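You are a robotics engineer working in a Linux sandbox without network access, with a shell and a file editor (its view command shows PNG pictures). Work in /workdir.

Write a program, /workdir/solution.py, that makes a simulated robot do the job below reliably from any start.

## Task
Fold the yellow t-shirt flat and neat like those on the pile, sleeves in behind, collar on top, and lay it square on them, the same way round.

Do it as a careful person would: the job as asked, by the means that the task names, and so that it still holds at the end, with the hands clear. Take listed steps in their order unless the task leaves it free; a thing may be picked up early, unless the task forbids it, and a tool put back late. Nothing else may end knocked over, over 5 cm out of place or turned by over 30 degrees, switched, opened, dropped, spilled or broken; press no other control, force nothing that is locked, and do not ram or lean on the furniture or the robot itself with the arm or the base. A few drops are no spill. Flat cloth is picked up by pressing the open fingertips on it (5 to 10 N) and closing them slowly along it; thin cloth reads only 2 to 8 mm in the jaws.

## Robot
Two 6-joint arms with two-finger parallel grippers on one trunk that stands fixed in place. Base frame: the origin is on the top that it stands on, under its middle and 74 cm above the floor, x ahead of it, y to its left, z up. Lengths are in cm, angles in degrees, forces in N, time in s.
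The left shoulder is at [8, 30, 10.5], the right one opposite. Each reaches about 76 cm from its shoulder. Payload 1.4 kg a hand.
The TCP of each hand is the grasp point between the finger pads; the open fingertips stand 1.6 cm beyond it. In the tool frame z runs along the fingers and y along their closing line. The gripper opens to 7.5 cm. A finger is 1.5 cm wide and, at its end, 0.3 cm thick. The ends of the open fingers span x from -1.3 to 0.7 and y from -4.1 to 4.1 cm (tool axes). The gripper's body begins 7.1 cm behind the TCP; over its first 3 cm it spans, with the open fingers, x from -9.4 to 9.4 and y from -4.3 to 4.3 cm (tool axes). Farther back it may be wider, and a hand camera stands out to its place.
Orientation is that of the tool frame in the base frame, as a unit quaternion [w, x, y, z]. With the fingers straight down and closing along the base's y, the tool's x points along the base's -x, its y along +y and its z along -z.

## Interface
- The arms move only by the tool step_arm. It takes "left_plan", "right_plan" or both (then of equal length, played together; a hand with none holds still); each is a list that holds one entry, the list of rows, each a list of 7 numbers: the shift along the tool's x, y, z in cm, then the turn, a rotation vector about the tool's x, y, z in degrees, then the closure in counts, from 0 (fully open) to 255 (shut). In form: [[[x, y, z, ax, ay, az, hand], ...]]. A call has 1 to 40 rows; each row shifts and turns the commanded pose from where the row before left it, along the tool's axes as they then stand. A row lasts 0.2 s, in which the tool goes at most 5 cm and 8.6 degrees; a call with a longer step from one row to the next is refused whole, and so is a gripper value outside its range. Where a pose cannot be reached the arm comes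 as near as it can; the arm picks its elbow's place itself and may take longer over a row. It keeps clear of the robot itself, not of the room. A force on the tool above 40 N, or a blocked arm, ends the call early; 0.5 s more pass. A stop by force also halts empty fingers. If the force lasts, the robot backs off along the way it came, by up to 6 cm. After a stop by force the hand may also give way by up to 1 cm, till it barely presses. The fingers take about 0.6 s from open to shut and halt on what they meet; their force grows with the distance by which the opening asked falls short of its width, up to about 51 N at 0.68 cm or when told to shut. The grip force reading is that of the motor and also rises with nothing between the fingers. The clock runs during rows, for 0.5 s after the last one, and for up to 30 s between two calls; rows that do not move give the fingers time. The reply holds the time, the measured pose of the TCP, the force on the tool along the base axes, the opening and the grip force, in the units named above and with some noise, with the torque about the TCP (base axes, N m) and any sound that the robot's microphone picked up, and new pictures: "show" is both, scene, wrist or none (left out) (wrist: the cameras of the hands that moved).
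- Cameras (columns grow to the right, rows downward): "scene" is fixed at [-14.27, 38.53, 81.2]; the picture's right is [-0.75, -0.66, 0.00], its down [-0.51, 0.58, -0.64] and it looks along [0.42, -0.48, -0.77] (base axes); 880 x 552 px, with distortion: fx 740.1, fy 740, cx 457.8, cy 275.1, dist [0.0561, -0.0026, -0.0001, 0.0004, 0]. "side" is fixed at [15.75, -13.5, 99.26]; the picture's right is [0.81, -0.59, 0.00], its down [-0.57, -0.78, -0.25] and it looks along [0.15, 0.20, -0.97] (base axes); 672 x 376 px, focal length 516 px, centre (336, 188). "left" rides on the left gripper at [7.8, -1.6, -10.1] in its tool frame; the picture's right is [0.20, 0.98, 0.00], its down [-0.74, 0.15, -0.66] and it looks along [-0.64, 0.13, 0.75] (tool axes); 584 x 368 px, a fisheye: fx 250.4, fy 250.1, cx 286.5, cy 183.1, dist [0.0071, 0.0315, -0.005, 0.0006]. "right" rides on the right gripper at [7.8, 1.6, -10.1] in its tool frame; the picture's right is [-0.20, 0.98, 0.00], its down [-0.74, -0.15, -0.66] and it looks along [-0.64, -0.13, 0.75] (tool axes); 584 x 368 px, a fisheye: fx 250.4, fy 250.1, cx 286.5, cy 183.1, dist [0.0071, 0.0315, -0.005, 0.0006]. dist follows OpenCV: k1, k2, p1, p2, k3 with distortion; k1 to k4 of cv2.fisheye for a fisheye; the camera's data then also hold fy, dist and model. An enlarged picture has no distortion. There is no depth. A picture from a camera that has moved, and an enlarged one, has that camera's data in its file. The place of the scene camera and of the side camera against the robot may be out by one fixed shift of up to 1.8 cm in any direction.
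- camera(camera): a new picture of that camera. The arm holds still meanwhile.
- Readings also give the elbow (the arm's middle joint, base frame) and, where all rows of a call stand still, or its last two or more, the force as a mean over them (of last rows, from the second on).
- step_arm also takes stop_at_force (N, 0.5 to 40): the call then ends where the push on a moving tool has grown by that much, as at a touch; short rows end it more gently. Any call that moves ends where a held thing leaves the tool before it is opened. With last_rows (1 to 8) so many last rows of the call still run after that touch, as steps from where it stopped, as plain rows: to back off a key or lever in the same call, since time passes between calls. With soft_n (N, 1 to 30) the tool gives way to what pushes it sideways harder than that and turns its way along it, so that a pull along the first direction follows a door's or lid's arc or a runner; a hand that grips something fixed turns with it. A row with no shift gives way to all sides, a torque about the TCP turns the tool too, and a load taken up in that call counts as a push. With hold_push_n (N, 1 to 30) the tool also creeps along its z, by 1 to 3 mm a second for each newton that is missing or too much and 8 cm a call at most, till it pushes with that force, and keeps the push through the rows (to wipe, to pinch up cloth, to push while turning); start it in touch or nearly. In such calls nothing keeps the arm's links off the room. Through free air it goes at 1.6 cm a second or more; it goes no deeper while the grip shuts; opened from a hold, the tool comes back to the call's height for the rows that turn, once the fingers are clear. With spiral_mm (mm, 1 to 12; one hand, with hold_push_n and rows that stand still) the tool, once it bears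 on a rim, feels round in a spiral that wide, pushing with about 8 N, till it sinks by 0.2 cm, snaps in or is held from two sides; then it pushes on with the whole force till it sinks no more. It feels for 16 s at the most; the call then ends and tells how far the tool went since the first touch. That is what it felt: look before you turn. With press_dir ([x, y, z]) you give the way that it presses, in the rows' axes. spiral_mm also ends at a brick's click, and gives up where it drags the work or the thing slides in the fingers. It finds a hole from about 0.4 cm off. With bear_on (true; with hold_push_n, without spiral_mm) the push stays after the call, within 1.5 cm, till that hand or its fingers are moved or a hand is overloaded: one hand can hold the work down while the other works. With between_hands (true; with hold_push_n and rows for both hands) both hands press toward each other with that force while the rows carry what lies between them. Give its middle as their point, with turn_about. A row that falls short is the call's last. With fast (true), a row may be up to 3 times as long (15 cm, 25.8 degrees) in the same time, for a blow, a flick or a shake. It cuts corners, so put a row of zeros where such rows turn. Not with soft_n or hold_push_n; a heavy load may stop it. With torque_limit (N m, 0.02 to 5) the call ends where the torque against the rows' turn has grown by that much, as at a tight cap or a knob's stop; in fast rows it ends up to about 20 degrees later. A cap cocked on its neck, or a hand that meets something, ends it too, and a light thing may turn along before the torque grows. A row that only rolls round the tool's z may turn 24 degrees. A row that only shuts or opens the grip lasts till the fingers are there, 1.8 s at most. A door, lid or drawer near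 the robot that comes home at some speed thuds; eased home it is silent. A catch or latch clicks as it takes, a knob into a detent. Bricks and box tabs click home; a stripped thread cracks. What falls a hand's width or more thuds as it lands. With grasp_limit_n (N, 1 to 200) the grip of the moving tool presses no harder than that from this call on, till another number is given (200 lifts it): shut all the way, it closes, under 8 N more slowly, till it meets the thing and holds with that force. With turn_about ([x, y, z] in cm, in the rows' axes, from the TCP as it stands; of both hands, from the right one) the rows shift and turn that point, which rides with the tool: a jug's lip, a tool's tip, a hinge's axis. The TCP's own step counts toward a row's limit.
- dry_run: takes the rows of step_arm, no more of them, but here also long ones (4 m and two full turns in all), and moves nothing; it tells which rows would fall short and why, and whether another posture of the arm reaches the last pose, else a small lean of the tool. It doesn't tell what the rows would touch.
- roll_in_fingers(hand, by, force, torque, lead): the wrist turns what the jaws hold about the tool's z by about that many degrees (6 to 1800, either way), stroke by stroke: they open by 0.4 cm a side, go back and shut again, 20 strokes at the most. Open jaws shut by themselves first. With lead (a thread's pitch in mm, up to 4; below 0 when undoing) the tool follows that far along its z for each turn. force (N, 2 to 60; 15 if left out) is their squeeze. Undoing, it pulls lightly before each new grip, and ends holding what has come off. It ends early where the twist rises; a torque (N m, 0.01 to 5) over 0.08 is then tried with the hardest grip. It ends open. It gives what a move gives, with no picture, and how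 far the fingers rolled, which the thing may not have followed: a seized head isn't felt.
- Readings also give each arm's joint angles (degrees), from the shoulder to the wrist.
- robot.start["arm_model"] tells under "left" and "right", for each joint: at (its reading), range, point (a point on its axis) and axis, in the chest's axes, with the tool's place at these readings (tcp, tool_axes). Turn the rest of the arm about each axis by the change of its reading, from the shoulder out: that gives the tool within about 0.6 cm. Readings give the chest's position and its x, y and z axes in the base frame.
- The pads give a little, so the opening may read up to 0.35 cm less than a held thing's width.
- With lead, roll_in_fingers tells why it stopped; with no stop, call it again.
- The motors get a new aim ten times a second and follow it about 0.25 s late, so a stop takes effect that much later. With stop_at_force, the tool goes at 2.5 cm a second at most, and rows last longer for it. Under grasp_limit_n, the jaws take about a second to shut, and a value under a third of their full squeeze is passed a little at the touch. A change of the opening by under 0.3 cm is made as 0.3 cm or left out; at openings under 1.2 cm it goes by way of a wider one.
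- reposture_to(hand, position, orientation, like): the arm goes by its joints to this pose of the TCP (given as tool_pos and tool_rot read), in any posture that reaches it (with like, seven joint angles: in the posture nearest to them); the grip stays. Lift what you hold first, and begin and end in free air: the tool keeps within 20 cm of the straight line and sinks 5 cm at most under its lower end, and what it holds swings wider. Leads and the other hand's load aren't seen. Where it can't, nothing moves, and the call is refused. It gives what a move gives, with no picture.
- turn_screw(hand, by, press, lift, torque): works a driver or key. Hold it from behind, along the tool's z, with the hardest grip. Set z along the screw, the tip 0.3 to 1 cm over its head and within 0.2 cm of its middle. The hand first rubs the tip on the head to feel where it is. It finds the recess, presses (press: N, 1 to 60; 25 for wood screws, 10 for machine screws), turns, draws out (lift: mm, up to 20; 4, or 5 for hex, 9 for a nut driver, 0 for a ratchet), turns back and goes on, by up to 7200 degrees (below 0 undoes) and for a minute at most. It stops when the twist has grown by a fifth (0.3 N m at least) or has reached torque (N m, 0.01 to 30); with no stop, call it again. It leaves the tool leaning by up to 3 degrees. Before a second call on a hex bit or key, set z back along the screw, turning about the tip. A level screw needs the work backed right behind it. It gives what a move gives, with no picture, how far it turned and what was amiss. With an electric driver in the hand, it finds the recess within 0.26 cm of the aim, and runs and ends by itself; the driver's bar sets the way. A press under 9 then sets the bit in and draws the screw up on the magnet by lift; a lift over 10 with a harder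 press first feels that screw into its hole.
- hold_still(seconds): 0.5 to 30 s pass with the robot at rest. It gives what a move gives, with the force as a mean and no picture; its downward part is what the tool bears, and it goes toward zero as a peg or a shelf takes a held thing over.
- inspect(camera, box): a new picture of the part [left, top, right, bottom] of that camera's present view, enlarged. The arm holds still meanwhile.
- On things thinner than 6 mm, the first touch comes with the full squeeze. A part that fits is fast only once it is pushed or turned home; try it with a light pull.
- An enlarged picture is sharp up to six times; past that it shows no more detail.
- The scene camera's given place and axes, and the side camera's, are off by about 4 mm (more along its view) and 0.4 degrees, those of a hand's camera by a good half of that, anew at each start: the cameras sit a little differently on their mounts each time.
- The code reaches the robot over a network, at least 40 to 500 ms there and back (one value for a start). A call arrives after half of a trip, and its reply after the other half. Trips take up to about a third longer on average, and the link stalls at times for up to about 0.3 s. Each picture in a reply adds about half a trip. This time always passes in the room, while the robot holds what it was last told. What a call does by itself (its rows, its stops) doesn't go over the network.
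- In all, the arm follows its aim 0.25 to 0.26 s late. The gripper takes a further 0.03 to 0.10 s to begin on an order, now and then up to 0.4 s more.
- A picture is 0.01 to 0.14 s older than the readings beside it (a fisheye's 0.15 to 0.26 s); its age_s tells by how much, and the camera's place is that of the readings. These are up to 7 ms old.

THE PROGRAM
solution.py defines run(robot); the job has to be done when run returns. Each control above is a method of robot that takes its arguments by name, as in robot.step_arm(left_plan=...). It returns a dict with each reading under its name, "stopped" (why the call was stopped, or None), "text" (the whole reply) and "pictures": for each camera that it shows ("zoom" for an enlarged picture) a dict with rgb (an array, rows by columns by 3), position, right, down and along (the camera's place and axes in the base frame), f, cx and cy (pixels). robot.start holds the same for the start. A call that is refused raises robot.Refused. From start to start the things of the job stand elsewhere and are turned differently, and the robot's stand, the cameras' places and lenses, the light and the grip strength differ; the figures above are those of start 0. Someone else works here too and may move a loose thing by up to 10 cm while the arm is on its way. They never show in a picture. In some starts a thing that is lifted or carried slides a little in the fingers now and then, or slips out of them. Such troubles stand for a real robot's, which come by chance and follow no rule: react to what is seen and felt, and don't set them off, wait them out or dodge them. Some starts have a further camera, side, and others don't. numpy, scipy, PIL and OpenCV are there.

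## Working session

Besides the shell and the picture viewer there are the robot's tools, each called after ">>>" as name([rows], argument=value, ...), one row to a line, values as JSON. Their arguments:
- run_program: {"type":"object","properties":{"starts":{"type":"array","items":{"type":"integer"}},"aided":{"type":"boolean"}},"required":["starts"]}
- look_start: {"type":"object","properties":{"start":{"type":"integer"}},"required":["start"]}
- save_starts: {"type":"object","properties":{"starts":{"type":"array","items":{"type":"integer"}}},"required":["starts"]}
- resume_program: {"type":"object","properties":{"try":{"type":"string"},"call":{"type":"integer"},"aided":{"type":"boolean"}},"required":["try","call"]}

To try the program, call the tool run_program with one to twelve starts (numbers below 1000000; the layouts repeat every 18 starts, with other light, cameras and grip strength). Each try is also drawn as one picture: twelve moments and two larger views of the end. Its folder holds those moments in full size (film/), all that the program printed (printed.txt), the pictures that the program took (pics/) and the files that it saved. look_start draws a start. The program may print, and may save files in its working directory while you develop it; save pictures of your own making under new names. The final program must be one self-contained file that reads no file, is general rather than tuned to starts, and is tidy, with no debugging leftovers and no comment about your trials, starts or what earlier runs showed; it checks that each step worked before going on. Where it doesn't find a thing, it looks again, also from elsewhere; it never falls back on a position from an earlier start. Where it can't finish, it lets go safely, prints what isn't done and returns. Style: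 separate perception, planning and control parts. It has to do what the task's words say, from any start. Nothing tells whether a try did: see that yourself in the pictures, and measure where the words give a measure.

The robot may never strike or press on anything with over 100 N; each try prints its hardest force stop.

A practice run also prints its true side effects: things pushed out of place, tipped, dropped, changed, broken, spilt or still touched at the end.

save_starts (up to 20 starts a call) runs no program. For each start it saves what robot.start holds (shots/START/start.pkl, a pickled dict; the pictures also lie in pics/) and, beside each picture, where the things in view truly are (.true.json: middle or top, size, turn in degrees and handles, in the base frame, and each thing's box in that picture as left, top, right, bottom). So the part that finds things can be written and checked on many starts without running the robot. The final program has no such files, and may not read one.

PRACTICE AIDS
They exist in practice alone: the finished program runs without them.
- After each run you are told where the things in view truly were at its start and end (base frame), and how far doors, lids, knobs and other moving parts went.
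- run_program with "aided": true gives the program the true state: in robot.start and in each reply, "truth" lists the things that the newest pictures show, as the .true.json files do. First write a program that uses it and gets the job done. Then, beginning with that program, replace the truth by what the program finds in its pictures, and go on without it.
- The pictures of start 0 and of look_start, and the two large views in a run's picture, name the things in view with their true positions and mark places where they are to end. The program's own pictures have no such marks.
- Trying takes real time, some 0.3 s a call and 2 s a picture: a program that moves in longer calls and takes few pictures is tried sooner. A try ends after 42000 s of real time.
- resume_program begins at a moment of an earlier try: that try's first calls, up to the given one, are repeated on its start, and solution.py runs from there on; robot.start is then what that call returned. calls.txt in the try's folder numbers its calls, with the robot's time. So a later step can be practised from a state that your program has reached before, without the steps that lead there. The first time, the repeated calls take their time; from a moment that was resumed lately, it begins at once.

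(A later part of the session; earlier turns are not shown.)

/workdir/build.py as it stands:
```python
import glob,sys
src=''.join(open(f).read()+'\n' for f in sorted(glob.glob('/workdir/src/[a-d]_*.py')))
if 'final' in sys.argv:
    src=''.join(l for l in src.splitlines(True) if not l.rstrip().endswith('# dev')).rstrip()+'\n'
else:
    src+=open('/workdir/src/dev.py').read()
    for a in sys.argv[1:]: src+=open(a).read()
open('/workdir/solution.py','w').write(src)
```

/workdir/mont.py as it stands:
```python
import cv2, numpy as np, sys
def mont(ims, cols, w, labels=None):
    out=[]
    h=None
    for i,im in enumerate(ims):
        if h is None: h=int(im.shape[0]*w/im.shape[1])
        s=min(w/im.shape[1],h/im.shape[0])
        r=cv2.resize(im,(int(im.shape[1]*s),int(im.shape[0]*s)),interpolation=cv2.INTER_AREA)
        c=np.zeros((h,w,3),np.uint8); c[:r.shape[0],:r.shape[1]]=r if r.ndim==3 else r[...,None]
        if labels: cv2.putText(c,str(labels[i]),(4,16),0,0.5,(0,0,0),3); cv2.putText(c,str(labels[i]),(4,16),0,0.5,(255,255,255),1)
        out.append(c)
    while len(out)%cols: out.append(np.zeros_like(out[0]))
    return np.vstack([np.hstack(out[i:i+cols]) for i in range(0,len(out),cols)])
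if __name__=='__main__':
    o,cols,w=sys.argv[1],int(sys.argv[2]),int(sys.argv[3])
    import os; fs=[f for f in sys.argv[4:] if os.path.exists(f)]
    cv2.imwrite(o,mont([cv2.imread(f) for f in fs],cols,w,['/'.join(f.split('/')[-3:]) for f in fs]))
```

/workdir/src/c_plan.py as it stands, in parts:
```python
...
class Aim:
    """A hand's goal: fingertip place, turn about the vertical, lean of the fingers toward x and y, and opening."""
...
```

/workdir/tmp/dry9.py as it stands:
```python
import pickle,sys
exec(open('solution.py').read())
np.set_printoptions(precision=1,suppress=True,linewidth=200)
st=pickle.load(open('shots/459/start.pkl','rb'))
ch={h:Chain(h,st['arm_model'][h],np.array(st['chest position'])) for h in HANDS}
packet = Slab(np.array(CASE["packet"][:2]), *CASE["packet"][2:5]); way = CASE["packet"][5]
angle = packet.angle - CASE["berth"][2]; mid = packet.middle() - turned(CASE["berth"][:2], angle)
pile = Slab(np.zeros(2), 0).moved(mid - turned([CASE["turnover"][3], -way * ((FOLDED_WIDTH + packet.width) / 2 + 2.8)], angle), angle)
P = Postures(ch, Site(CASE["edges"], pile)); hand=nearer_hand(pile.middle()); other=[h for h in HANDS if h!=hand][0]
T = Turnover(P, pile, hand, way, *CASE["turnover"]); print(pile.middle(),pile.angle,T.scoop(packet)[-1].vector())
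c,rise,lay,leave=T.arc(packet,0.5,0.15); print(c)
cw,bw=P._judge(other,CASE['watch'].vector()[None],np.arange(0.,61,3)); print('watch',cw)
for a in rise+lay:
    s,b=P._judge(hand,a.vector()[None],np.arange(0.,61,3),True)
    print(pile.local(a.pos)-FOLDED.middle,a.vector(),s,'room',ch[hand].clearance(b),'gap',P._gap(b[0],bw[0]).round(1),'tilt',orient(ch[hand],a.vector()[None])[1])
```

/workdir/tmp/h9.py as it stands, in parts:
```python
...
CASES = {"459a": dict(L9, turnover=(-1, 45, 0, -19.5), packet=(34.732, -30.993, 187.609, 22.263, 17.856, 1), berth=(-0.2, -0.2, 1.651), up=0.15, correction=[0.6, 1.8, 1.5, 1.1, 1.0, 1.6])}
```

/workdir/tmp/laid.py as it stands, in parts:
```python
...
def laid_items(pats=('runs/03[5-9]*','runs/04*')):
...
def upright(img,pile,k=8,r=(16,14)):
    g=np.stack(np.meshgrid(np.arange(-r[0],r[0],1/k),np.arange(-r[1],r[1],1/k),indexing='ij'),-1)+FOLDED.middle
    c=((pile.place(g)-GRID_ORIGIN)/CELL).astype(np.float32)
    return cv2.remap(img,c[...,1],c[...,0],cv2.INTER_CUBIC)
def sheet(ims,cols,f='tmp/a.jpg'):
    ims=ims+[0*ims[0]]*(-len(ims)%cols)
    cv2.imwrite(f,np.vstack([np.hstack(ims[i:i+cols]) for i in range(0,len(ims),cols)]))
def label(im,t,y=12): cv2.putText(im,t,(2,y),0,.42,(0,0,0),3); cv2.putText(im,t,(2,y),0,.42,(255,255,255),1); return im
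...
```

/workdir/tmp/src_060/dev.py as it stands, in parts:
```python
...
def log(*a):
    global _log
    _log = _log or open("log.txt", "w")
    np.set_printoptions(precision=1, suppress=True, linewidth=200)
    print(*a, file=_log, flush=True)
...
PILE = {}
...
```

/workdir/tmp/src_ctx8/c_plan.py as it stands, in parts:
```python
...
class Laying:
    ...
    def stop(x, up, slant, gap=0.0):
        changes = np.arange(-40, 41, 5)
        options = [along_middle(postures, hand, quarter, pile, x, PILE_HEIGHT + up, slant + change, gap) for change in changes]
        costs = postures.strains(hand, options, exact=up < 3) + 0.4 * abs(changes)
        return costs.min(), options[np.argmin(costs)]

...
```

View /workdir/tmp/a.jpg

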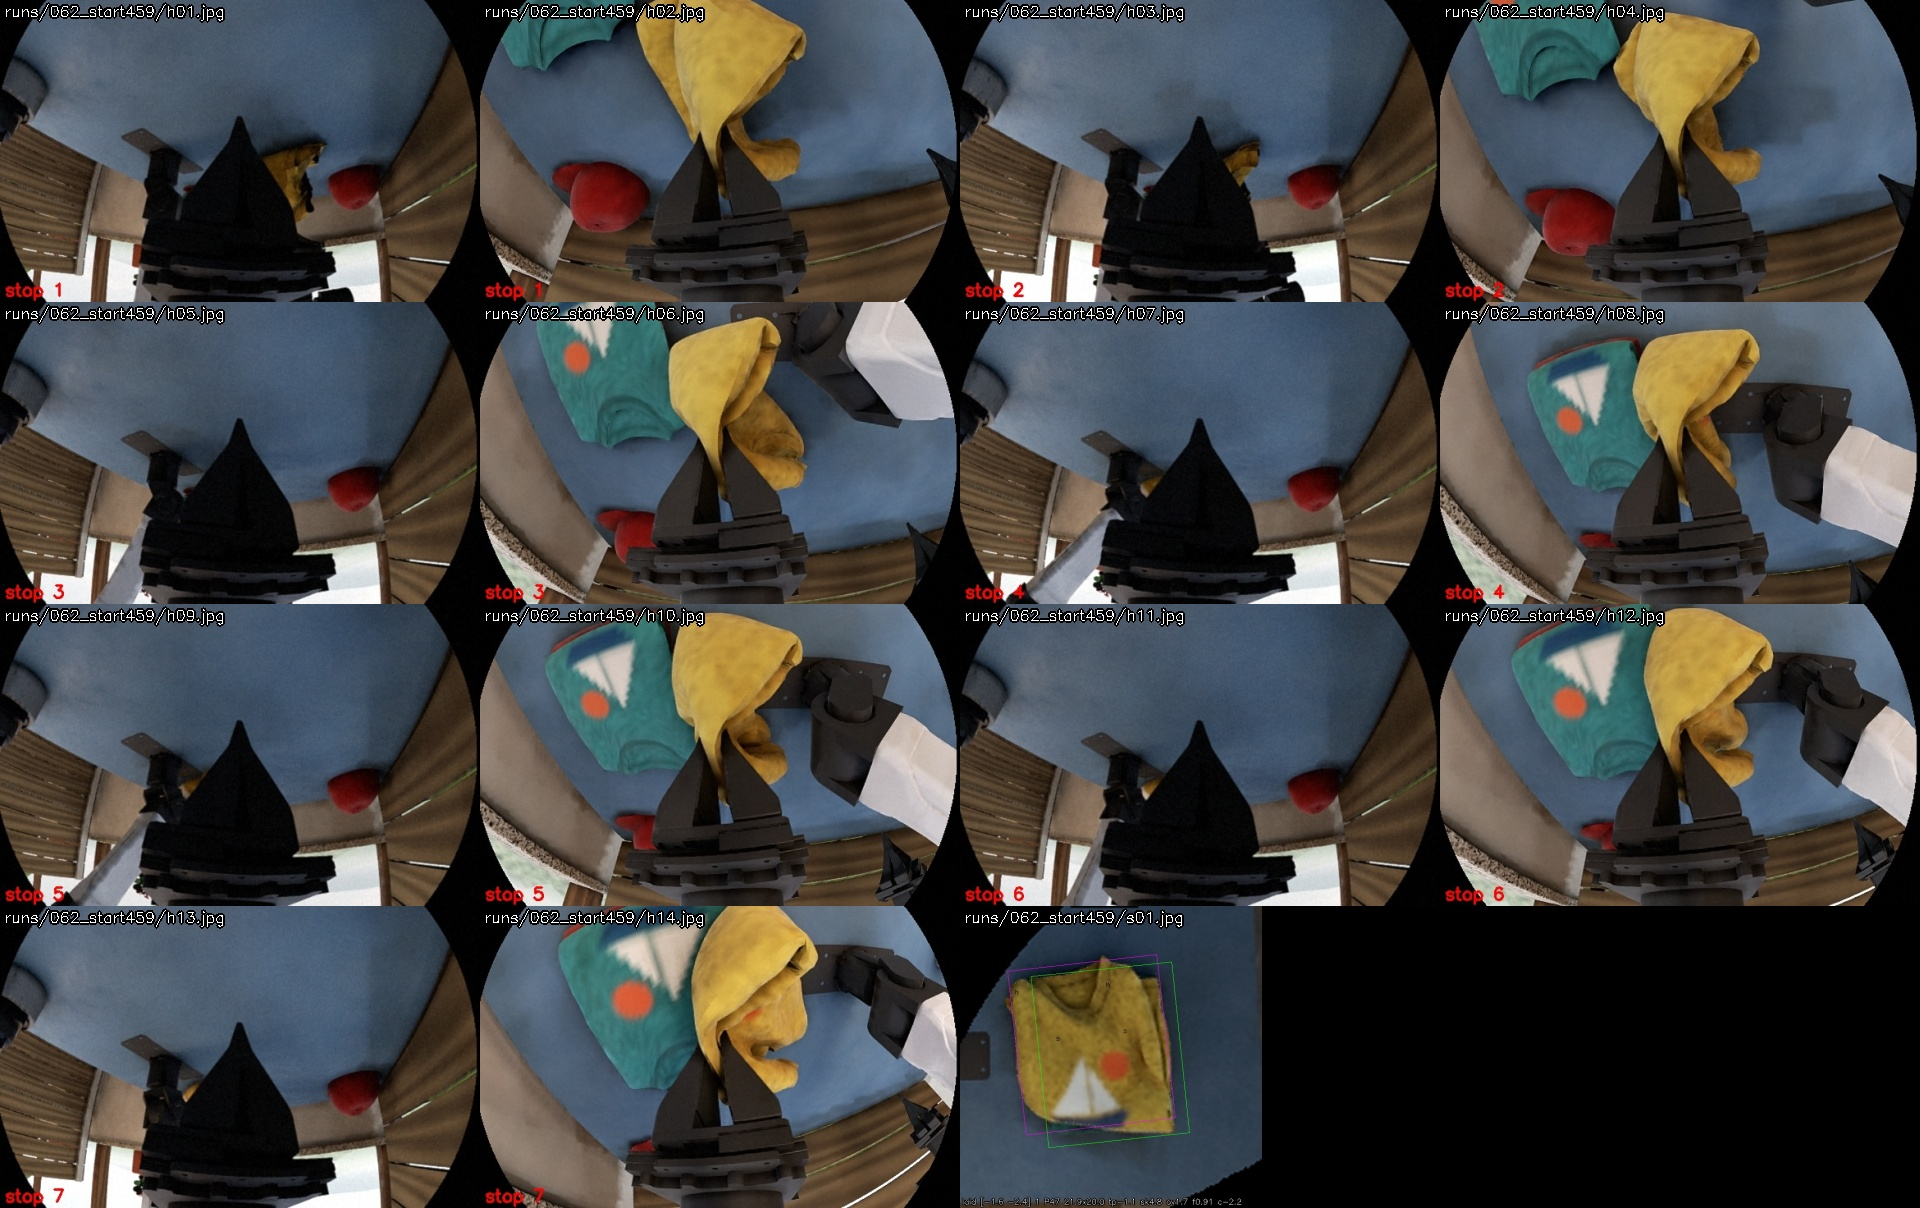

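```bash
cd /workdir && cat > tmp/v.py <<'EOF'
CASE, WATCH, STROKES = CASES["459a"], True, False
CASE["watch"] = Aim(np.array([38.0, -17.0, 16.0]), -138.0, (-37.0, -33.0))
UPRIGHT_PASSAGE = [(-np.inf, -15.5, 11.2, 0, 0), (-15, -15.0, 13.0, 0, 10), (-6, -14.0, 13.0, 0, 10), (3, -13.6, 13.0, 0, 10),
                   (1, -12.5, 12.6, 0, 0), (1, -8.5, 12.0, -20, 0), (0, -3.5, 10.4, -35, 0)]
EOF
python build.py tmp/h9.py tmp/v.py && python tmp/dry9.py; grep "ON PILE" runs/062_start459/log.txt | sed -n '1p;3p;5p;7p;9p;11p;13p;15p' | cut -c85-330
cat > tmp/see.sh <<'EOF'
cd /workdir; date; d=$(ls -d runs/0[6-9][0-9]_* | tail -1); echo $d; grep -E "slab|edges|slide|leant|stop[p]|reach" $d/log.txt | cut -c1-200; grep "ON PILE" $d/log.txt | tail -1 | cut -c1-300
if ls $d/h*.jpg >/dev/null 2>&1; then python mont.py tmp/a.jpg 4 480 $d/h*.jpg $d/s0*.jpg; else python - <<PY
exec(open('tmp/laid.py').read())
ims=[label(upright(p.rgb[...,::-1].copy(),pile),n) for n,p,pile,_ in laid_items(sorted(glob.glob('runs/0[6-9][0-9]_*'))[-${1:-1}:])]
sheet(ims,min(len(ims),8))
PY
fi
EOF
```

```text
[  6.3 -55.8] 185.958 [ 23.8 -29.1   2.    7.6   6.  -44.6   0. ]
6.45
watch [9.9]
[-20.2 -21.7] [ 24.1 -32.1   6.    6.    7.  -66.6   0. ] [0.] room [4.] gap -0.6 tilt [0.]
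[-20.2 -15.5] [ 24.8 -38.3  11.2   6.    0.   -0.    0. ] [0.] room [5.7] gap 16.4 tilt [0.]
[-15.5 -15. ] [ 20.2 -39.2  13.    5.5  -9.4  -6.    0. ] [0.9] room [4.4] gap 18.3 tilt [3.]
[ -6.5 -14. ] [ 11.3 -41.2  13.    5.5  -9.4  -6.    0. ] [3.6] room [4.2] gap 25.0 tilt [12.]
[  2.5 -13.6] [  2.4 -42.5  13.    5.1  -9.  -10.9   0. ] [14.] room [3.3] gap 27.6 tilt [7.5]
[  0.5 -12.5] [  4.5 -43.4  12.6   6.    1.   -9.9   0. ] [3.6] room [5.2] gap 25.3 tilt [0.]
[ 0.5 -8.5] [  4.9 -47.4  12.    6.    0.   -0.    0. ] [2.2] room [8.4] gap 28.8 tilt [0.]
[-0.5 -3.5] [  6.4 -52.2  10.4   6.   -1.    9.9   0. ] [0.] room [12.3] gap 30.3 tilt [0.]
[-0.5  1.1] [  6.9 -56.8   8.    6.   -1.6  14.9   0. ] [0.] room [14.7] gap 30.3 tilt [0.]
[-0.5  4.1] [  7.2 -59.8   6.2   6.   -1.6  14.9   0. ] [0.] room [16.1] gap 30.3 tilt [0.]
8.7]] {'centre': [24.3, -39.4, 5.7], 'corners': [[35.1, -41.3, 0.8], [31.2, -30.3, 6.9], [15.8, -36.9, 7.1], [16.1, -46.0, 0.8]], 'top_z': 15.0, 'lies_open': 0.15}
8.4]] {'centre': [20.8, -39.9, 6.3], 'corners': [[31.3, -38.9, 1.1], [27.2, -31.1, 7.2], [14.4, -35.0, 12.4], [15.6, -46.4, 0.8]], 'top_z': 16.0, 'lies_open': 0.13}
 {'centre': [13.0, -40.3, 6.7], 'corners': [[22.4, -36.8, 4.6], [21.5, -31.1, 1.7], [4.8, -37.9, 11.5], [7.2, -45.6, 6.6]], 'top_z': 16.0, 'lies_open': 0.12}
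{'centre': [4.5, -42.4, 6.8], 'corners': [[15.3, -38.3, 2.0], [-3.7, -37.8, 11.6], [-2.8, -45.4, 6.0], [15.5, -43.0, 2.2]], 'top_z': 16.0, 'lies_open': 0.11}
'centre': [5.5, -42.3, 6.3], 'corners': [[16.5, -41.8, 1.1], [16.3, -38.2, 0.4], [-2.0, -37.7, 11.1], [-2.7, -45.3, 5.6]], 'top_z': 15.5, 'lies_open': 0.11}
entre': [5.7, -44.3, 6.4], 'corners': [[17.2, -42.3, 0.9], [15.6, -37.9, 0.9], [-2.2, -42.4, 6.5], [-2.4, -47.0, 5.1]], 'top_z': 15.4, 'lies_open': 0.11}
ntre': [6.3, -47.4, 6.6], 'corners': [[14.4, -51.8, 8.8], [15.6, -40.1, 1.8], [-2.1, -45.5, 5.3], [0.9, -52.1, 9.4]], 'top_z': 14.2, 'lies_open': 0.15}
': [7.0, -53.5, 5.7], 'corners': [[16.4, -62.3, 5.3], [16.4, -43.6, 4.9], [-0.5, -46.0, 4.1], [-1.8, -62.1, 8.1]], 'top_z': 9.7, 'lies_open': 0.26}
```

```bash
cd /workdir && cat > tmp/v.py <<'EOF'
CASE, WATCH, STROKES = CASES["459a"], True, False
CASE["watch"] = Aim(np.array([38.0, -17.0, 16.0]), -138.0, (-37.0, -33.0))
UPRIGHT_PASSAGE = [(-np.inf, -17.0, 11.0, 5, 0), (-14, -15.5, 12.6, 0, 10), (-6, -13.8, 12.6, 0, 10), (3, -13.3, 12.4, 0, 10),
                   (1, -12.5, 12.2, 0, 0), (1, -8.5, 11.8, -20, 0), (0, -3.5, 10.4, -35, 0)]
EOF
python build.py tmp/h9.py tmp/v.py && python tmp/dry9.py
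```

```text
[  6.3 -55.8] 185.958 [ 23.8 -29.1   2.    7.6   6.  -44.6   0. ]
6.45
watch [9.9]
[-20.2 -21.7] [ 24.1 -32.1   6.    6.    7.  -66.6   0. ] [0.] room [4.] gap -0.6 tilt [0.]
[-20.2 -17. ] [ 24.6 -36.8  11.    6.    0.5  -5.    0. ] [0.] room [4.7] gap 14.5 tilt [0.]
[-14.5 -15.5] [ 19.1 -38.9  12.6   6.   -9.9  -1.    0. ] [1.8] room [4.3] gap 19.3 tilt [4.5]
[ -6.5 -13.8] [ 11.3 -41.4  12.6   5.1  -9.  -10.9   0. ] [1.8] room [4.1] gap 24.6 tilt [4.5]
[  2.5 -13.3] [  2.4 -42.8  12.4   5.1  -9.  -10.9   0. ] [8.] room [4.] gap 26.5 tilt [0.]
[  0.5 -12.5] [  4.5 -43.4  12.2   6.    1.   -9.9   0. ] [3.6] room [4.9] gap 25.2 tilt [0.]
[ 0.5 -8.5] [  4.9 -47.4  11.8   6.    0.   -0.    0. ] [2.2] room [8.4] gap 28.8 tilt [0.]
[-0.5 -3.5] [  6.4 -52.2  10.4   6.   -1.    9.9   0. ] [0.] room [12.3] gap 30.3 tilt [0.]
[-0.5  1.1] [  6.9 -56.8   8.    6.   -1.6  14.9   0. ] [0.] room [14.7] gap 30.3 tilt [0.]
[-0.5  4.1] [  7.2 -59.8   6.2   6.   -1.6  14.9   0. ] [0.] room [16.1] gap 30.3 tilt [0.]
```

>>> resume_program(try="060_start459", call=111, aided=true)

```text
start 459: the program ran to its end; ended at 255 s after 29 calls; force stops 0; side effects: none; picture: runs/063_start459/film.png
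truly, at the start (base frame, cm): yellow t-shirt middle [20.6, -13.6, 3.6], its own corners (two of the hem, then the upper outer ends) [[19.7, -14.2, 2.4], [20.0, -15.0, 0.1], [23.8, -10.1, 0.1], [19.3, -23.8, 0.1]], the middle of its top edge [26.7, -17.2, 0.5], 18% lying open; sun cap middle [43.0, -64.0, 4.7], turned -20.0 degrees; folded teal t-shirt middle [7.5, -55.1, 3.1], turned -85.0 degrees; folded red t-shirt middle [7.7, -55.7, 1.0], turned -88.0 degrees
truly, at the end (base frame, cm): yellow t-shirt middle [6.3, -54.1, 5.6], its own corners (two of the hem, then the upper outer ends) [[14.5, -46.0, 4.3], [15.4, -55.4, 5.2], [7.6, -49.3, 4.8], [9.5, -57.9, 5.8]], the middle of its top edge [17.6, -51.5, 4.3], 28% lying open; folded teal t-shirt middle [7.5, -55.2, 3.1], turned -85.0 degrees; folded red t-shirt middle [7.7, -55.7, 1.0], turned -88.0 degrees
the shirt lies on the pile, but not neat and square
```

```bash
bash /workdir/tmp/see.sh
```

```text
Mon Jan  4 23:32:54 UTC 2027
runs/063_start459
NOTE slide 0.0
   slab [ 18.3 -51.4] 191.9 laid [-0.9 -1.9] 6 P46 23.0x20.0 tp-1.1 sk0.6 ov0.3 f0.95 c-1.0
NOTE edges [-1.3 -3.2 -0.4 -0.6] creases 11.4375 flaw 1.63
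   ON PILE [[3.7, -8.6], [3.6, 0.9], [10.8, -5.9], [9.7, 2.9], [1.1, -2.8]] {'centre': [6.3, -54.1, 5.6], 'corners': [[16.5, -62.2, 5.3], [14.8, -43.1, 4.3], [-3.9, -46.9, 5.2], [-0.1, -63.8, 7.7]], 'top_z': 10.2, 'lies_open': 0.28}
```

View /workdir/tmp/a.jpg

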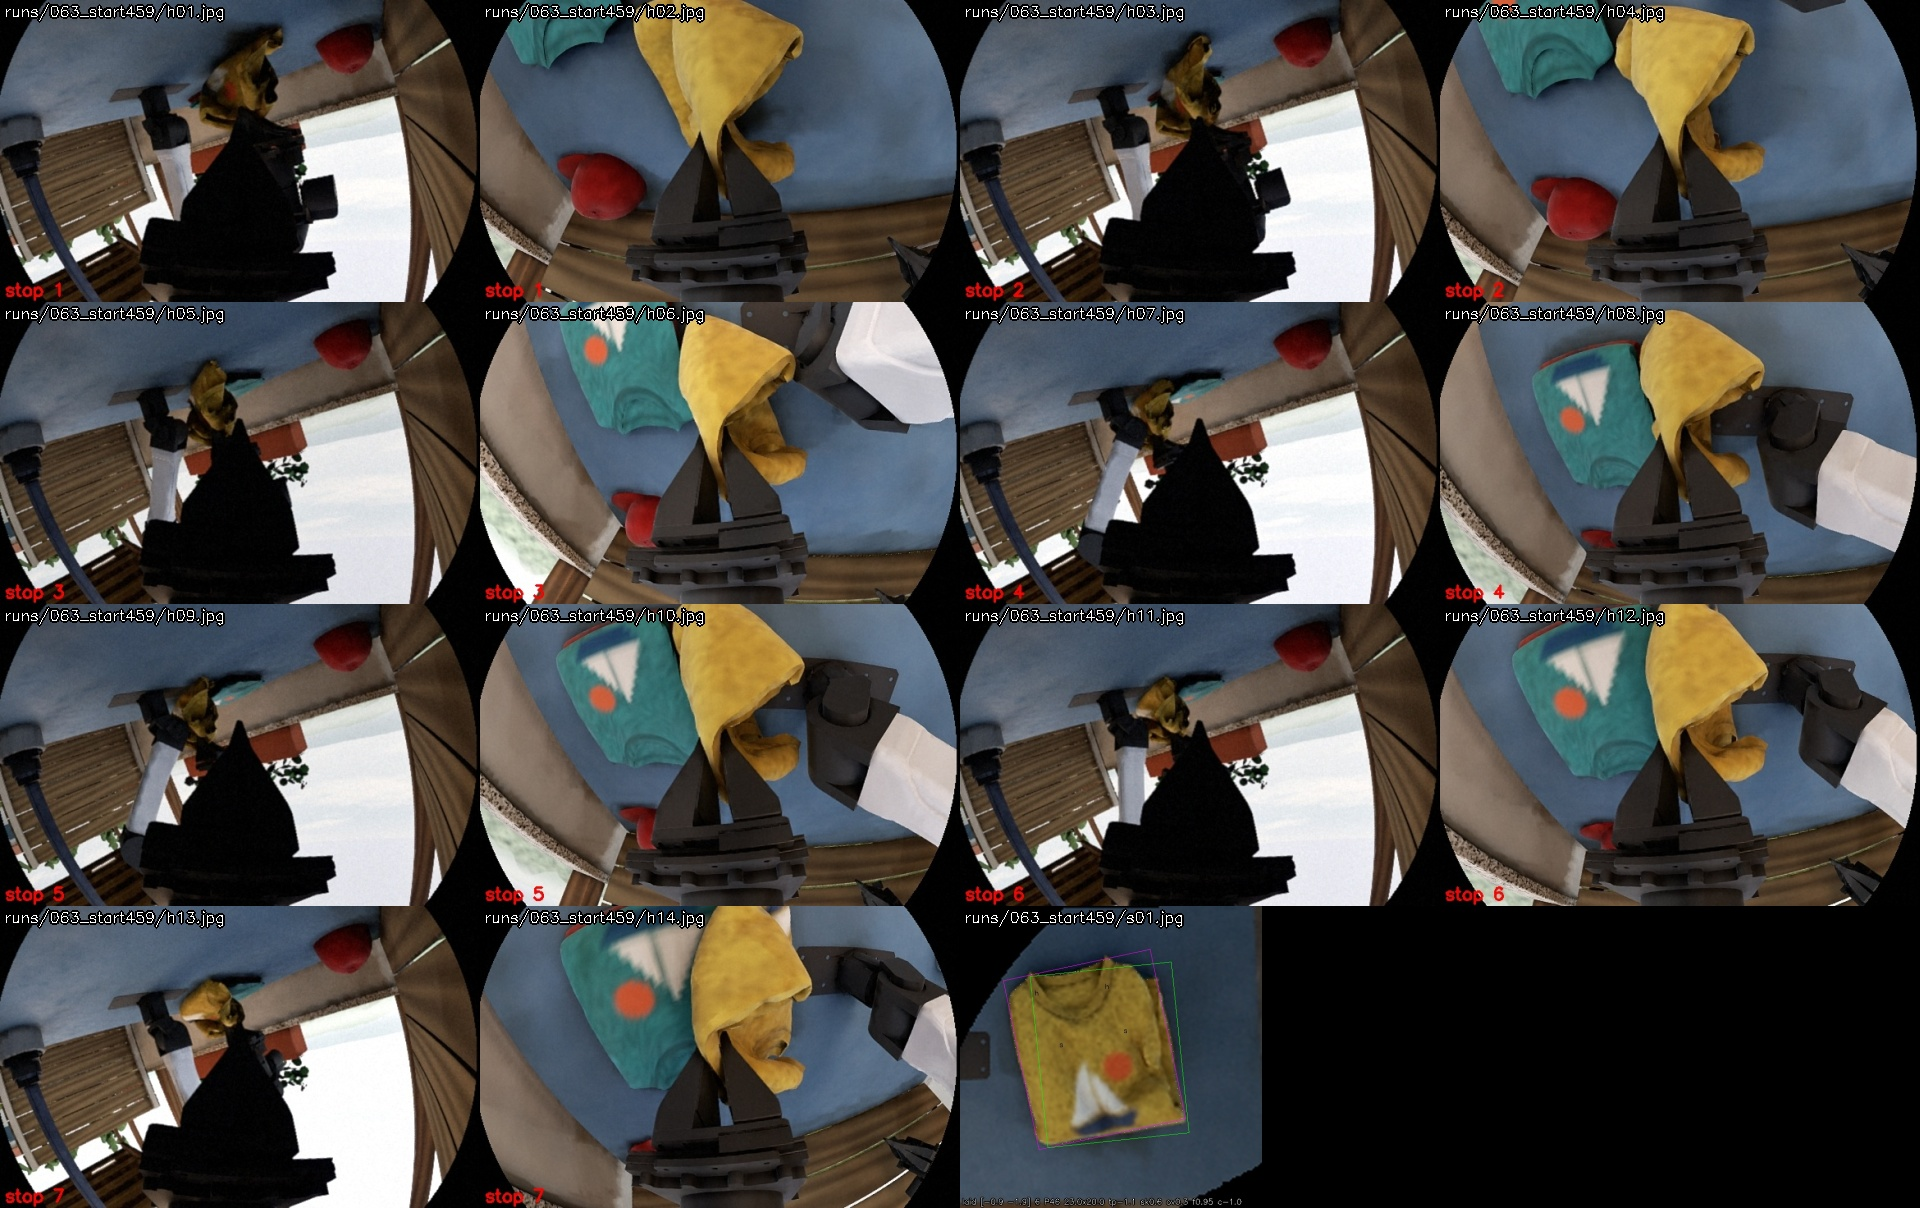

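```bash
cd /workdir && for d in 053_start349 053_start351 057_start403 058_start405 058_start421 059_start439 059_start441 060_start459; do echo $d; grep -A14 "NOTE slide" runs/$d/log.txt | grep -E "slab|slide" | sed 's/.*laid//' | tr '\n' ' '; echo; done
cat > tmp/v.py <<'EOF'
CASE, WATCH, STROKES = CASES["459a"], False, False
UPRIGHT_PASSAGE = [(-np.inf, -17.0, 11.0, 5, 0), (-14, -15.5, 12.6, 0, 10), (-6, -13.8, 12.6, 0, 10), (2, -13.3, 12.4, 0, 8),
                   (0.5, -12.5, 12.2, 0, 0), (0.5, -8.5, 11.8, -20, 0), (0, -3.5, 10.4, -35, 0)]
EOF
python build.py tmp/h9.py tmp/v.py && python tmp/dry9.py | head -3
```

```text
053_start349

053_start351

057_start403
NOTE slide 1.343401241087283  [-0.8 -1.2] 2 P48 22.8x20.3 tp-2.7 sk1.2 ov0.8 f0.93 c-1.0 
058_start405
NOTE slide 0.0  [-0.5 -0.7] 0 P49 23.0x21.0 tp0.3 sk0.7 ov0.3 f0.93 c-0.4 
058_start421
NOTE slide 0.8528624066023568  [-1.3 -1. ] 3 P47 22.8x20.2 tp-1.2 sk-3.1 ov1.0 f0.88 c-2.0 
059_start439
NOTE slide 0.0  [-0.7 -0.4] 1 P38 23.8x20.5 tp-2.4 sk-0.9 ov0.6 f0.93 c-1.2 
059_start441
NOTE slide 0.7045221511131384  [-1.6 -0.1] -5 P40 21.1x19.5 tp1.5 sk2.4 ov0.6 f0.93 c4.6 NOTE slide 1.8637652811955614  [-0.3 -0.8] -2 P29 23.2x21.0 tp-0.4 sk-1.4 ov0.5 f0.91 c-2.2 
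060_start459
NOTE slide 1.6538990331311747  [-1.4 -1.6] -1 P45 22.4x19.8 tp-1.0 sk4.6 ov1.6 f0.90 c-2.6 NOTE slide 0.0  [-1.2 -1.4] -2 P32 20.2x18.8 tp1.0 sk7.1 ov2.2 f0.89 c-2.8 NOTE slide 0.0  [-0.3 -1.1] -4 P39 22.3x20.9 tp-2.4 sk6.2 ov2.1 f0.85 c-3.8 NOTE slide 0.3316239690219668  [-2.6 -4.1] -10 P44 21.3x21.0 tp-1.8 sk5.2 ov1.9 f0.90 c-0.6 NOTE slide 0.0  [0.3 0.6] 6 P45 22.8x18.8 tp-0.0 sk4.0 ov1.7 f0.93 c-1.6 NOTE slide 0.0  [-0.7 -1.4] -2 P33 22.2x18.3 tp-1.2 sk5.8 ov1.9 f0.93 c0.2 
[  6.3 -55.8] 185.958 [ 23.8 -29.1   2.    7.6   6.  -44.6   0. ]
6.45
watch [1.8]
```

>>> resume_program(try="060_start459", call=111, aided=true)

```text
start 459: the program ran to its end; ended at 240 s after 7 calls; force stops 0; side effects: none; picture: runs/064_start459/film.png
truly, at the start (base frame, cm): yellow t-shirt middle [20.6, -13.6, 3.6], its own corners (two of the hem, then the upper outer ends) [[19.7, -14.2, 2.4], [20.0, -15.0, 0.1], [23.8, -10.1, 0.1], [19.3, -23.8, 0.1]], the middle of its top edge [26.7, -17.2, 0.5], 18% lying open; sun cap middle [43.0, -64.0, 4.7], turned -20.0 degrees; folded teal t-shirt middle [7.5, -55.1, 3.1], turned -85.0 degrees; folded red t-shirt middle [7.7, -55.7, 1.0], turned -88.0 degrees
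truly, at the end (base frame, cm): yellow t-shirt middle [6.8, -53.8, 5.6], its own corners (two of the hem, then the upper outer ends) [[14.6, -43.5, 3.0], [15.6, -55.6, 5.2], [8.6, -49.0, 5.1], [9.5, -57.9, 5.8]], the middle of its top edge [18.3, -52.1, 4.3], 27% lying open; folded teal t-shirt middle [7.5, -55.1, 3.1], turned -85.0 degrees; folded red t-shirt middle [7.7, -55.7, 1.0], turned -88.0 degrees
the shirt lies on the pile, but not neat and square
```

```bash
bash /workdir/tmp/see.sh 3
```

```text
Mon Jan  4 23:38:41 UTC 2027
runs/064_start459
NOTE slide 0.0
   slab [ 18.6 -51.8] 187.9 laid [-1.4 -2.3] 2 P51 22.5x20.1 tp-1.3 sk2.3 ov1.0 f0.95 c-1.0
NOTE edges [-1.3 -3.7 -0.9 -1.3] creases 8.8125 flaw 1.48
   ON PILE [[3.4, -10.9], [3.4, 1.2], [9.8, -6.0], [9.7, 3.0], [0.4, -2.0]] {'centre': [6.8, -53.8, 5.6], 'corners': [[16.7, -62.5, 5.2], [16.3, -43.4, 4.5], [-2.0, -45.4, 5.5], [-1.3, -62.9, 8.0]], 'top_z': 9.7, 'lies_open': 0.27}
```

View /workdir/tmp/a.jpg

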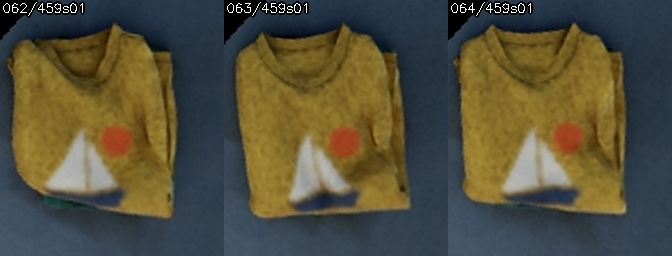

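```bash
cd /workdir && python - <<'EOF'
import glob,re,numpy as np
np.set_printoptions(precision=1,suppress=True,linewidth=200)
R=[]
for d in sorted(glob.glob('runs/05[7-9]_*')+glob.glob('runs/060_*')):
    s=int(d.split('start')[1]); L=open(d+'/log.txt').read()
    for part in L.split('NOTE turnover')[1:]:
        part=part.split('STEP open_up')[0]
        e=[list(map(float,re.findall(r'-?\d+\.?\d*',m))) for m in re.findall(r'NOTE edges \[(.*?)\]',part)]
        a=re.findall(r'slab.*laid \[.*?\] (\S+) .* c(\S+)',part)
        w=re.search(r'shut tip \[.*\] (\S+)',part); sl=re.search(r'NOTE slide (\S+)',part)
        if e and sl: 
            print(d[5:],s%18,'w',w[1],'slide',round(float(sl[1]),1),np.array(e[0]),np.array(e[-1]),len(e),a[0],a[-1]); 
            if s%18 not in (7,9): R.append([int(d[5:8]),float(w[1]),float(sl[1]),*e[0],*e[-1],*map(float,a[-1])])
R=np.array(R); print(np.median(R,0),R.std(0)); print(np.median(R[R[:,0]==60],0))
EOF
```

```text
057_start400 4 w 0.85 slide 0.0 [-0.  -0.1 -0.2  2.1] [ 0.2 -0.  -0.   2.2] 2 ('2', '-0.2') ('2', '-0.4')
057_start401 5 w 0.9 slide 0.0 [ 0.2 -0.6  0.6  1.5] [ 0.1 -0.5  0.6  1.8] 2 ('4', '-0.6') ('5', '-0.2')
057_start402 6 w 0.9 slide 0.0 [-0.1 -0.5 -0.4  1. ] [-0.1 -0.5 -0.4  1. ] 1 ('0', '0.2') ('0', '0.2')
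057_start402 6 w 0.79 slide 1.0 [-0.9 -1.2  0.9  0.4] [-1.  -1.   1.6  0.6] 2 ('-2', '-1.0') ('-2', '-1.0')
057_start403 7 w 0.77 slide 1.3 [-1.  -2.3 -0.7  0.2] [-1.4 -2.4 -0.9  0.1] 2 ('2', '-1.0') ('2', '-1.2')
057_start404 8 w 0.84 slide 0.0 [-0.3 -3.3 -0.4 -0.6] [-0.1 -3.2 -0.4 -0.6] 2 ('3', '0.4') ('2', '0.2')
057_start406 10 w 0.96 slide 0.0 [-0.6 -0.5  0.8  3.8] [-0.6 -0.3  0.9  4.2] 3 ('11', '0.0') ('12', '0.0')
057_start407 11 w 0.94 slide 0.0 [-0.6  1.6  0.8  2.3] [-0.4  1.8  1.1  3.1] 2 ('-1', '-0.4') ('0', '-0.2')
057_start407 11 w 1.02 slide 0.0 [-0.4 -0.4  0.2  1.7] [-0.6 -0.2  0.2  1.9] 3 ('2', '-0.8') ('2', '-0.6')
057_start408 12 w 0.46 slide 0.0 [-2.  -4.2 -0.  -2.5] [-2.1 -4.3  0.3 -2.4] 6 ('1', '-2.2') ('2', '-2.0')
057_start409 13 w 0.93 slide 0.0 [0.1 1.1 0.3 3.3] [0.2 1.  0.5 3.3] 2 ('4', '0.2') ('4', '0.0')
057_start410 14 w 0.74 slide 1.7 [ 0.4 -2.6  0.5 -1.7] [ 0.2 -2.4  0.9 -1.5] 2 ('1', '-1.2') ('1', '-0.8')
057_start411 15 w 0.82 slide 0.0 [ 0.1 -1.8  1.6  0.6] [ 0.1 -1.8  1.6  0.6] 2 ('-5', '0.0') ('-5', '0.2')
058_start405 9 w 0.85 slide 0.0 [-0.7 -2.  -0.2  0.7] [-0.7 -1.7  0.3  1. ] 3 ('0', '-0.4') ('2', '0.0')
058_start406 10 w 0.73 slide 0.0 [-0.3 -1.5  0.7  2.4] [-0.3 -1.4  0.7  2.6] 2 ('8', '1.0') ('8', '0.8')
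058_start406 10 w 0.88 slide 0.0 [-0.7 -1.1  0.4  1.9] [-0.7 -1.1  0.4  1.9] 1 ('3', '0.6') ('3', '0.6')
058_start412 16 w 0.81 slide 0.0 [-1.1 -0.2  0.   1.7] [-0.8  0.2  0.5  2. ] 3 ('-2', '-0.6') ('-2', '-0.6')
058_start413 17 w 0.88 slide 0.0 [ 0.5  1.3 -0.4  3. ] [ 0.6  1.8 -0.2  4. ] 2 ('0', '-2.0') ('5', '-1.2')
058_start414 0 w 0.83 slide 0.0 [-1.9 -1.3 -0.7  2.2] [-1.6 -1.6 -0.3  2.2] 2 ('-4', '-1.0') ('-5', '-1.0')
058_start415 1 w 0.84 slide 0.0 [-0.4 -1.1  0.   1.5] [-0.4 -1.   0.2  1.6] 4 ('2', '-0.2') ('2', '0.0')
058_start416 2 w 0.88 slide 0.4 [-0.6 -1.1 -0.5  0.6] [-0.4 -1.1 -0.1  0.5] 4 ('1', '-1.4') ('1', '-1.2')
058_start417 3 w 0.81 slide 0.3 [-0.5 -2.3  0.3 -0.6] [-0.2 -2.4  0.6 -0.6] 2 ('3', '0.2') ('3', '0.6')
058_start421 7 w 0.84 slide 0.9 [-1.6 -1.9 -0.  -0. ] [-0.8 -2.   0.1  0.2] 2 ('3', '-2.0') ('4', '-1.0')
058_start422 8 w 0.88 slide 0.4 [-1.4 -2.   0.2  0.1] [-1.6 -2.  -0.2 -0.2] 3 ('-0', '-1.0') ('-1', '-1.0')
058_start425 11 w 0.88 slide 0.0 [ 0.  -1.2  0.8  0.6] [ 0.1 -1.   1.1  0.9] 3 ('3', '0.6') ('2', '0.4')
058_start427 13 w 0.91 slide 0.0 [-0.7  0.7  1.3  1.7] [-0.5  0.8  1.7  1.8] 2 ('-0', '-1.0') ('-1', '-1.2')
059_start430 16 w 0.8 slide 0.0 [-0.8 -0.2 -0.2  1.6] [-0.7 -0.1  0.1  1.7] 3 ('-1', '-0.2') ('-0', '-0.4')
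059_start431 17 w 0.85 slide 0.0 [-0.2  0.4 -0.4  2.6] [-0.2  0.8 -0.1  3.5] 4 ('4', '-1.0') ('3', '-0.4')
059_start431 17 w 0.96 slide 0.0 [-0.9 -1.9  1.1  0.5] [-1.3 -2.1  0.7  0.2] 2 ('1', '-1.8') ('1', '-1.6')
059_start432 0 w 0.87 slide 0.1 [-0.8 -1.1 -0.1  0.6] [-0.8 -1.3  0.   0.3] 2 ('-1', '0.0') ('-2', '0.0')
059_start433 1 w 0.88 slide 0.0 [-0.5 -0.7 -0.9  1.5] [-0.3 -0.6 -0.7  1.7] 2 ('2', '0.4') ('2', '0.2')
059_start434 2 w 0.79 slide 0.4 [-1.1 -0.4 -0.   1.8] [-1.3 -0.5  0.1  1.4] 2 ('-2', '-0.2') ('-2', '0.0')
059_start435 3 w 0.88 slide 0.7 [-1.1 -1.8  0.5 -0.1] [-1.2 -1.7  0.6  0.1] 2 ('5', '-1.4') ('5', '-1.0')
059_start436 4 w 0.88 slide 0.0 [ 0.5 -0.4 -0.3  1. ] [ 0.7 -0.2 -0.   1.1] 3 ('2', '-0.2') ('1', '-0.2')
059_start437 5 w 0.88 slide 0.0 [-0.8 -1.5  0.6  1.4] [-0.8 -1.3  1.2  1.4] 3 ('1', '-2.0') ('1', '-2.0')
059_start438 6 w 0.9 slide 0.8 [-0.2 -2.5  0.1 -0.9] [-0.1 -2.2  0.4 -0.8] 2 ('-2', '-0.2') ('-1', '-0.2')
059_start439 7 w 0.86 slide 0.0 [-1.5 -1.9  0.3  0.9] [-1.5 -1.9  0.2  0.8] 3 ('1', '-1.2') ('2', '-0.8')
059_start440 8 w 0.81 slide 0.0 [-0.3 -2.4 -0.   0.5] [-0.7 -2.5 -0.8 -0.1] 2 ('4', '-0.4') ('4', '0.0')
059_start440 8 w 0.78 slide 0.0 [-0.1 -1.8  0.8  1. ] [-1.  -2.9 -0.8 -0.4] 2 ('5', '0.6') ('4', '0.6')
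059_start441 9 w 0.78 slide 0.7 [-1.5 -1.3 -1.4  0.6] [ 0.1  0.9 -0.6  2.3] 6 ('-5', '4.6') ('6', '1.6')
059_start441 9 w 0.78 slide 1.9 [-0.7 -2.1  0.3  0.7] [-0.8 -1.8  1.7  0.6] 3 ('-2', '-2.2') ('-1', '-1.8')
060_start454 4 w 0.87 slide 0.0 [-1.  -0.4  0.4  0.3] [-0.8 -0.4  0.6  0.6] 2 ('-3', '-0.6') ('-3', '-0.6')
060_start455 5 w 0.9 slide 0.9 [-0.5 -1.8  0.4  0. ] [-0.5 -1.8  0.4  0. ] 2 ('2', '-0.4') ('2', '-0.2')
060_start456 6 w 0.81 slide 1.9 [-0.8 -1.8 -0.8 -0.3] [-0.8 -1.8 -0.8 -0.3] 2 ('1', '0.4') ('1', '0.4')
060_start458 8 w 0.94 slide 0.1 [-1.2 -2.1  0.6 -0.5] [-1.4 -2.1  0.2 -0.7] 2 ('-2', '-1.2') ('-2', '-1.6')
060_start459 9 w 0.81 slide 1.7 [-1.3 -2.4  0.  -0.7] [-2.2 -2.4 -0.7  1.3] 6 ('-1', '-2.6') ('-1', '2.4')
060_start459 9 w 0.78 slide 0.0 [ 0.1 -2.4  0.  -0.5] [-0.1 -2.7  0.1  1.1] 6 ('-2', '-2.8') ('-1', '0.6')
060_start459 9 w 0.74 slide 0.0 [-0.  -2.5  2.   0.4] [1.1 0.1 4.4 3.4] 5 ('-4', '-3.8') ('14', '-4.4')
060_start459 9 w 0.81 slide 0.3 [-2.  -5.6 -0.1 -1.6] [-2.  -5.6 -0.1 -1.6] 1 ('-10', '-0.6') ('-10', '-0.6')
060_start459 9 w 0.89 slide 0.0 [ 0.1 -0.3  1.   1.9] [ 0.1 -0.1  0.9  1.8] 6 ('6', '-1.6') ('5', '-1.4')
060_start459 9 w 0.93 slide 0.0 [-0.7 -1.5  1.1 -1.2] [-0.7 -1.5  0.4 -0.3] 6 ('-2', '0.2') ('-2', '0.2')
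060_start460 10 w 0.99 slide 0.0 [ 0.2 -0.4  1.2  3.5] [ 0.2 -0.4  1.2  3.5] 3 ('8', '0.2') ('8', '0.2')
060_start460 10 w 0.88 slide 0.0 [-0.2 -1.   0.7  0.9] [-0.2 -0.9  0.7  0.7] 2 ('2', '-0.2') ('2', '-0.4')
060_start461 11 w 0.92 slide 0.0 [-0.2  1.1  1.   1.1] [-0.2  1.1  0.8  1.1] 2 ('-1', '-1.2') ('-1', '-1.0')
060_start462 12 w 0.93 slide 0.2 [-0.8 -1.   1.1 -0.3] [-0.7 -0.8  1.2  0. ] 2 ('2', '-0.2') ('2', '0.0')
060_start463 13 w 1.04 slide 0.0 [-1.   0.4  0.3  2.2] [-0.8  0.5  0.6  2.2] 3 ('2', '-1.2') ('2', '-1.4')
060_start464 14 w 0.8 slide 0.9 [-0.9 -1.3  1.7  0.6] [-0.8 -1.3  1.7  0.7] 2 ('5', '-0.4') ('5', '-0.4')
060_start465 15 w 0.9 slide 0.1 [ 0.6 -1.   0.8  0.1] [ 0.5 -0.8  0.9  0.1] 3 ('-1', '0.2') ('-1', '0.0')
[58.5  0.9  0.  -0.5 -1.1  0.3  1.  -0.5 -1.   0.5  0.9  2.  -0.2] [1.1 0.1 0.4 0.6 1.2 0.6 1.3 0.6 1.3 0.7 1.4 3.2 0.7]
[60.   0.9  0.1 -0.8 -1.   0.7  0.3 -0.7 -0.8  0.7  0.6  2.  -0.4]
```

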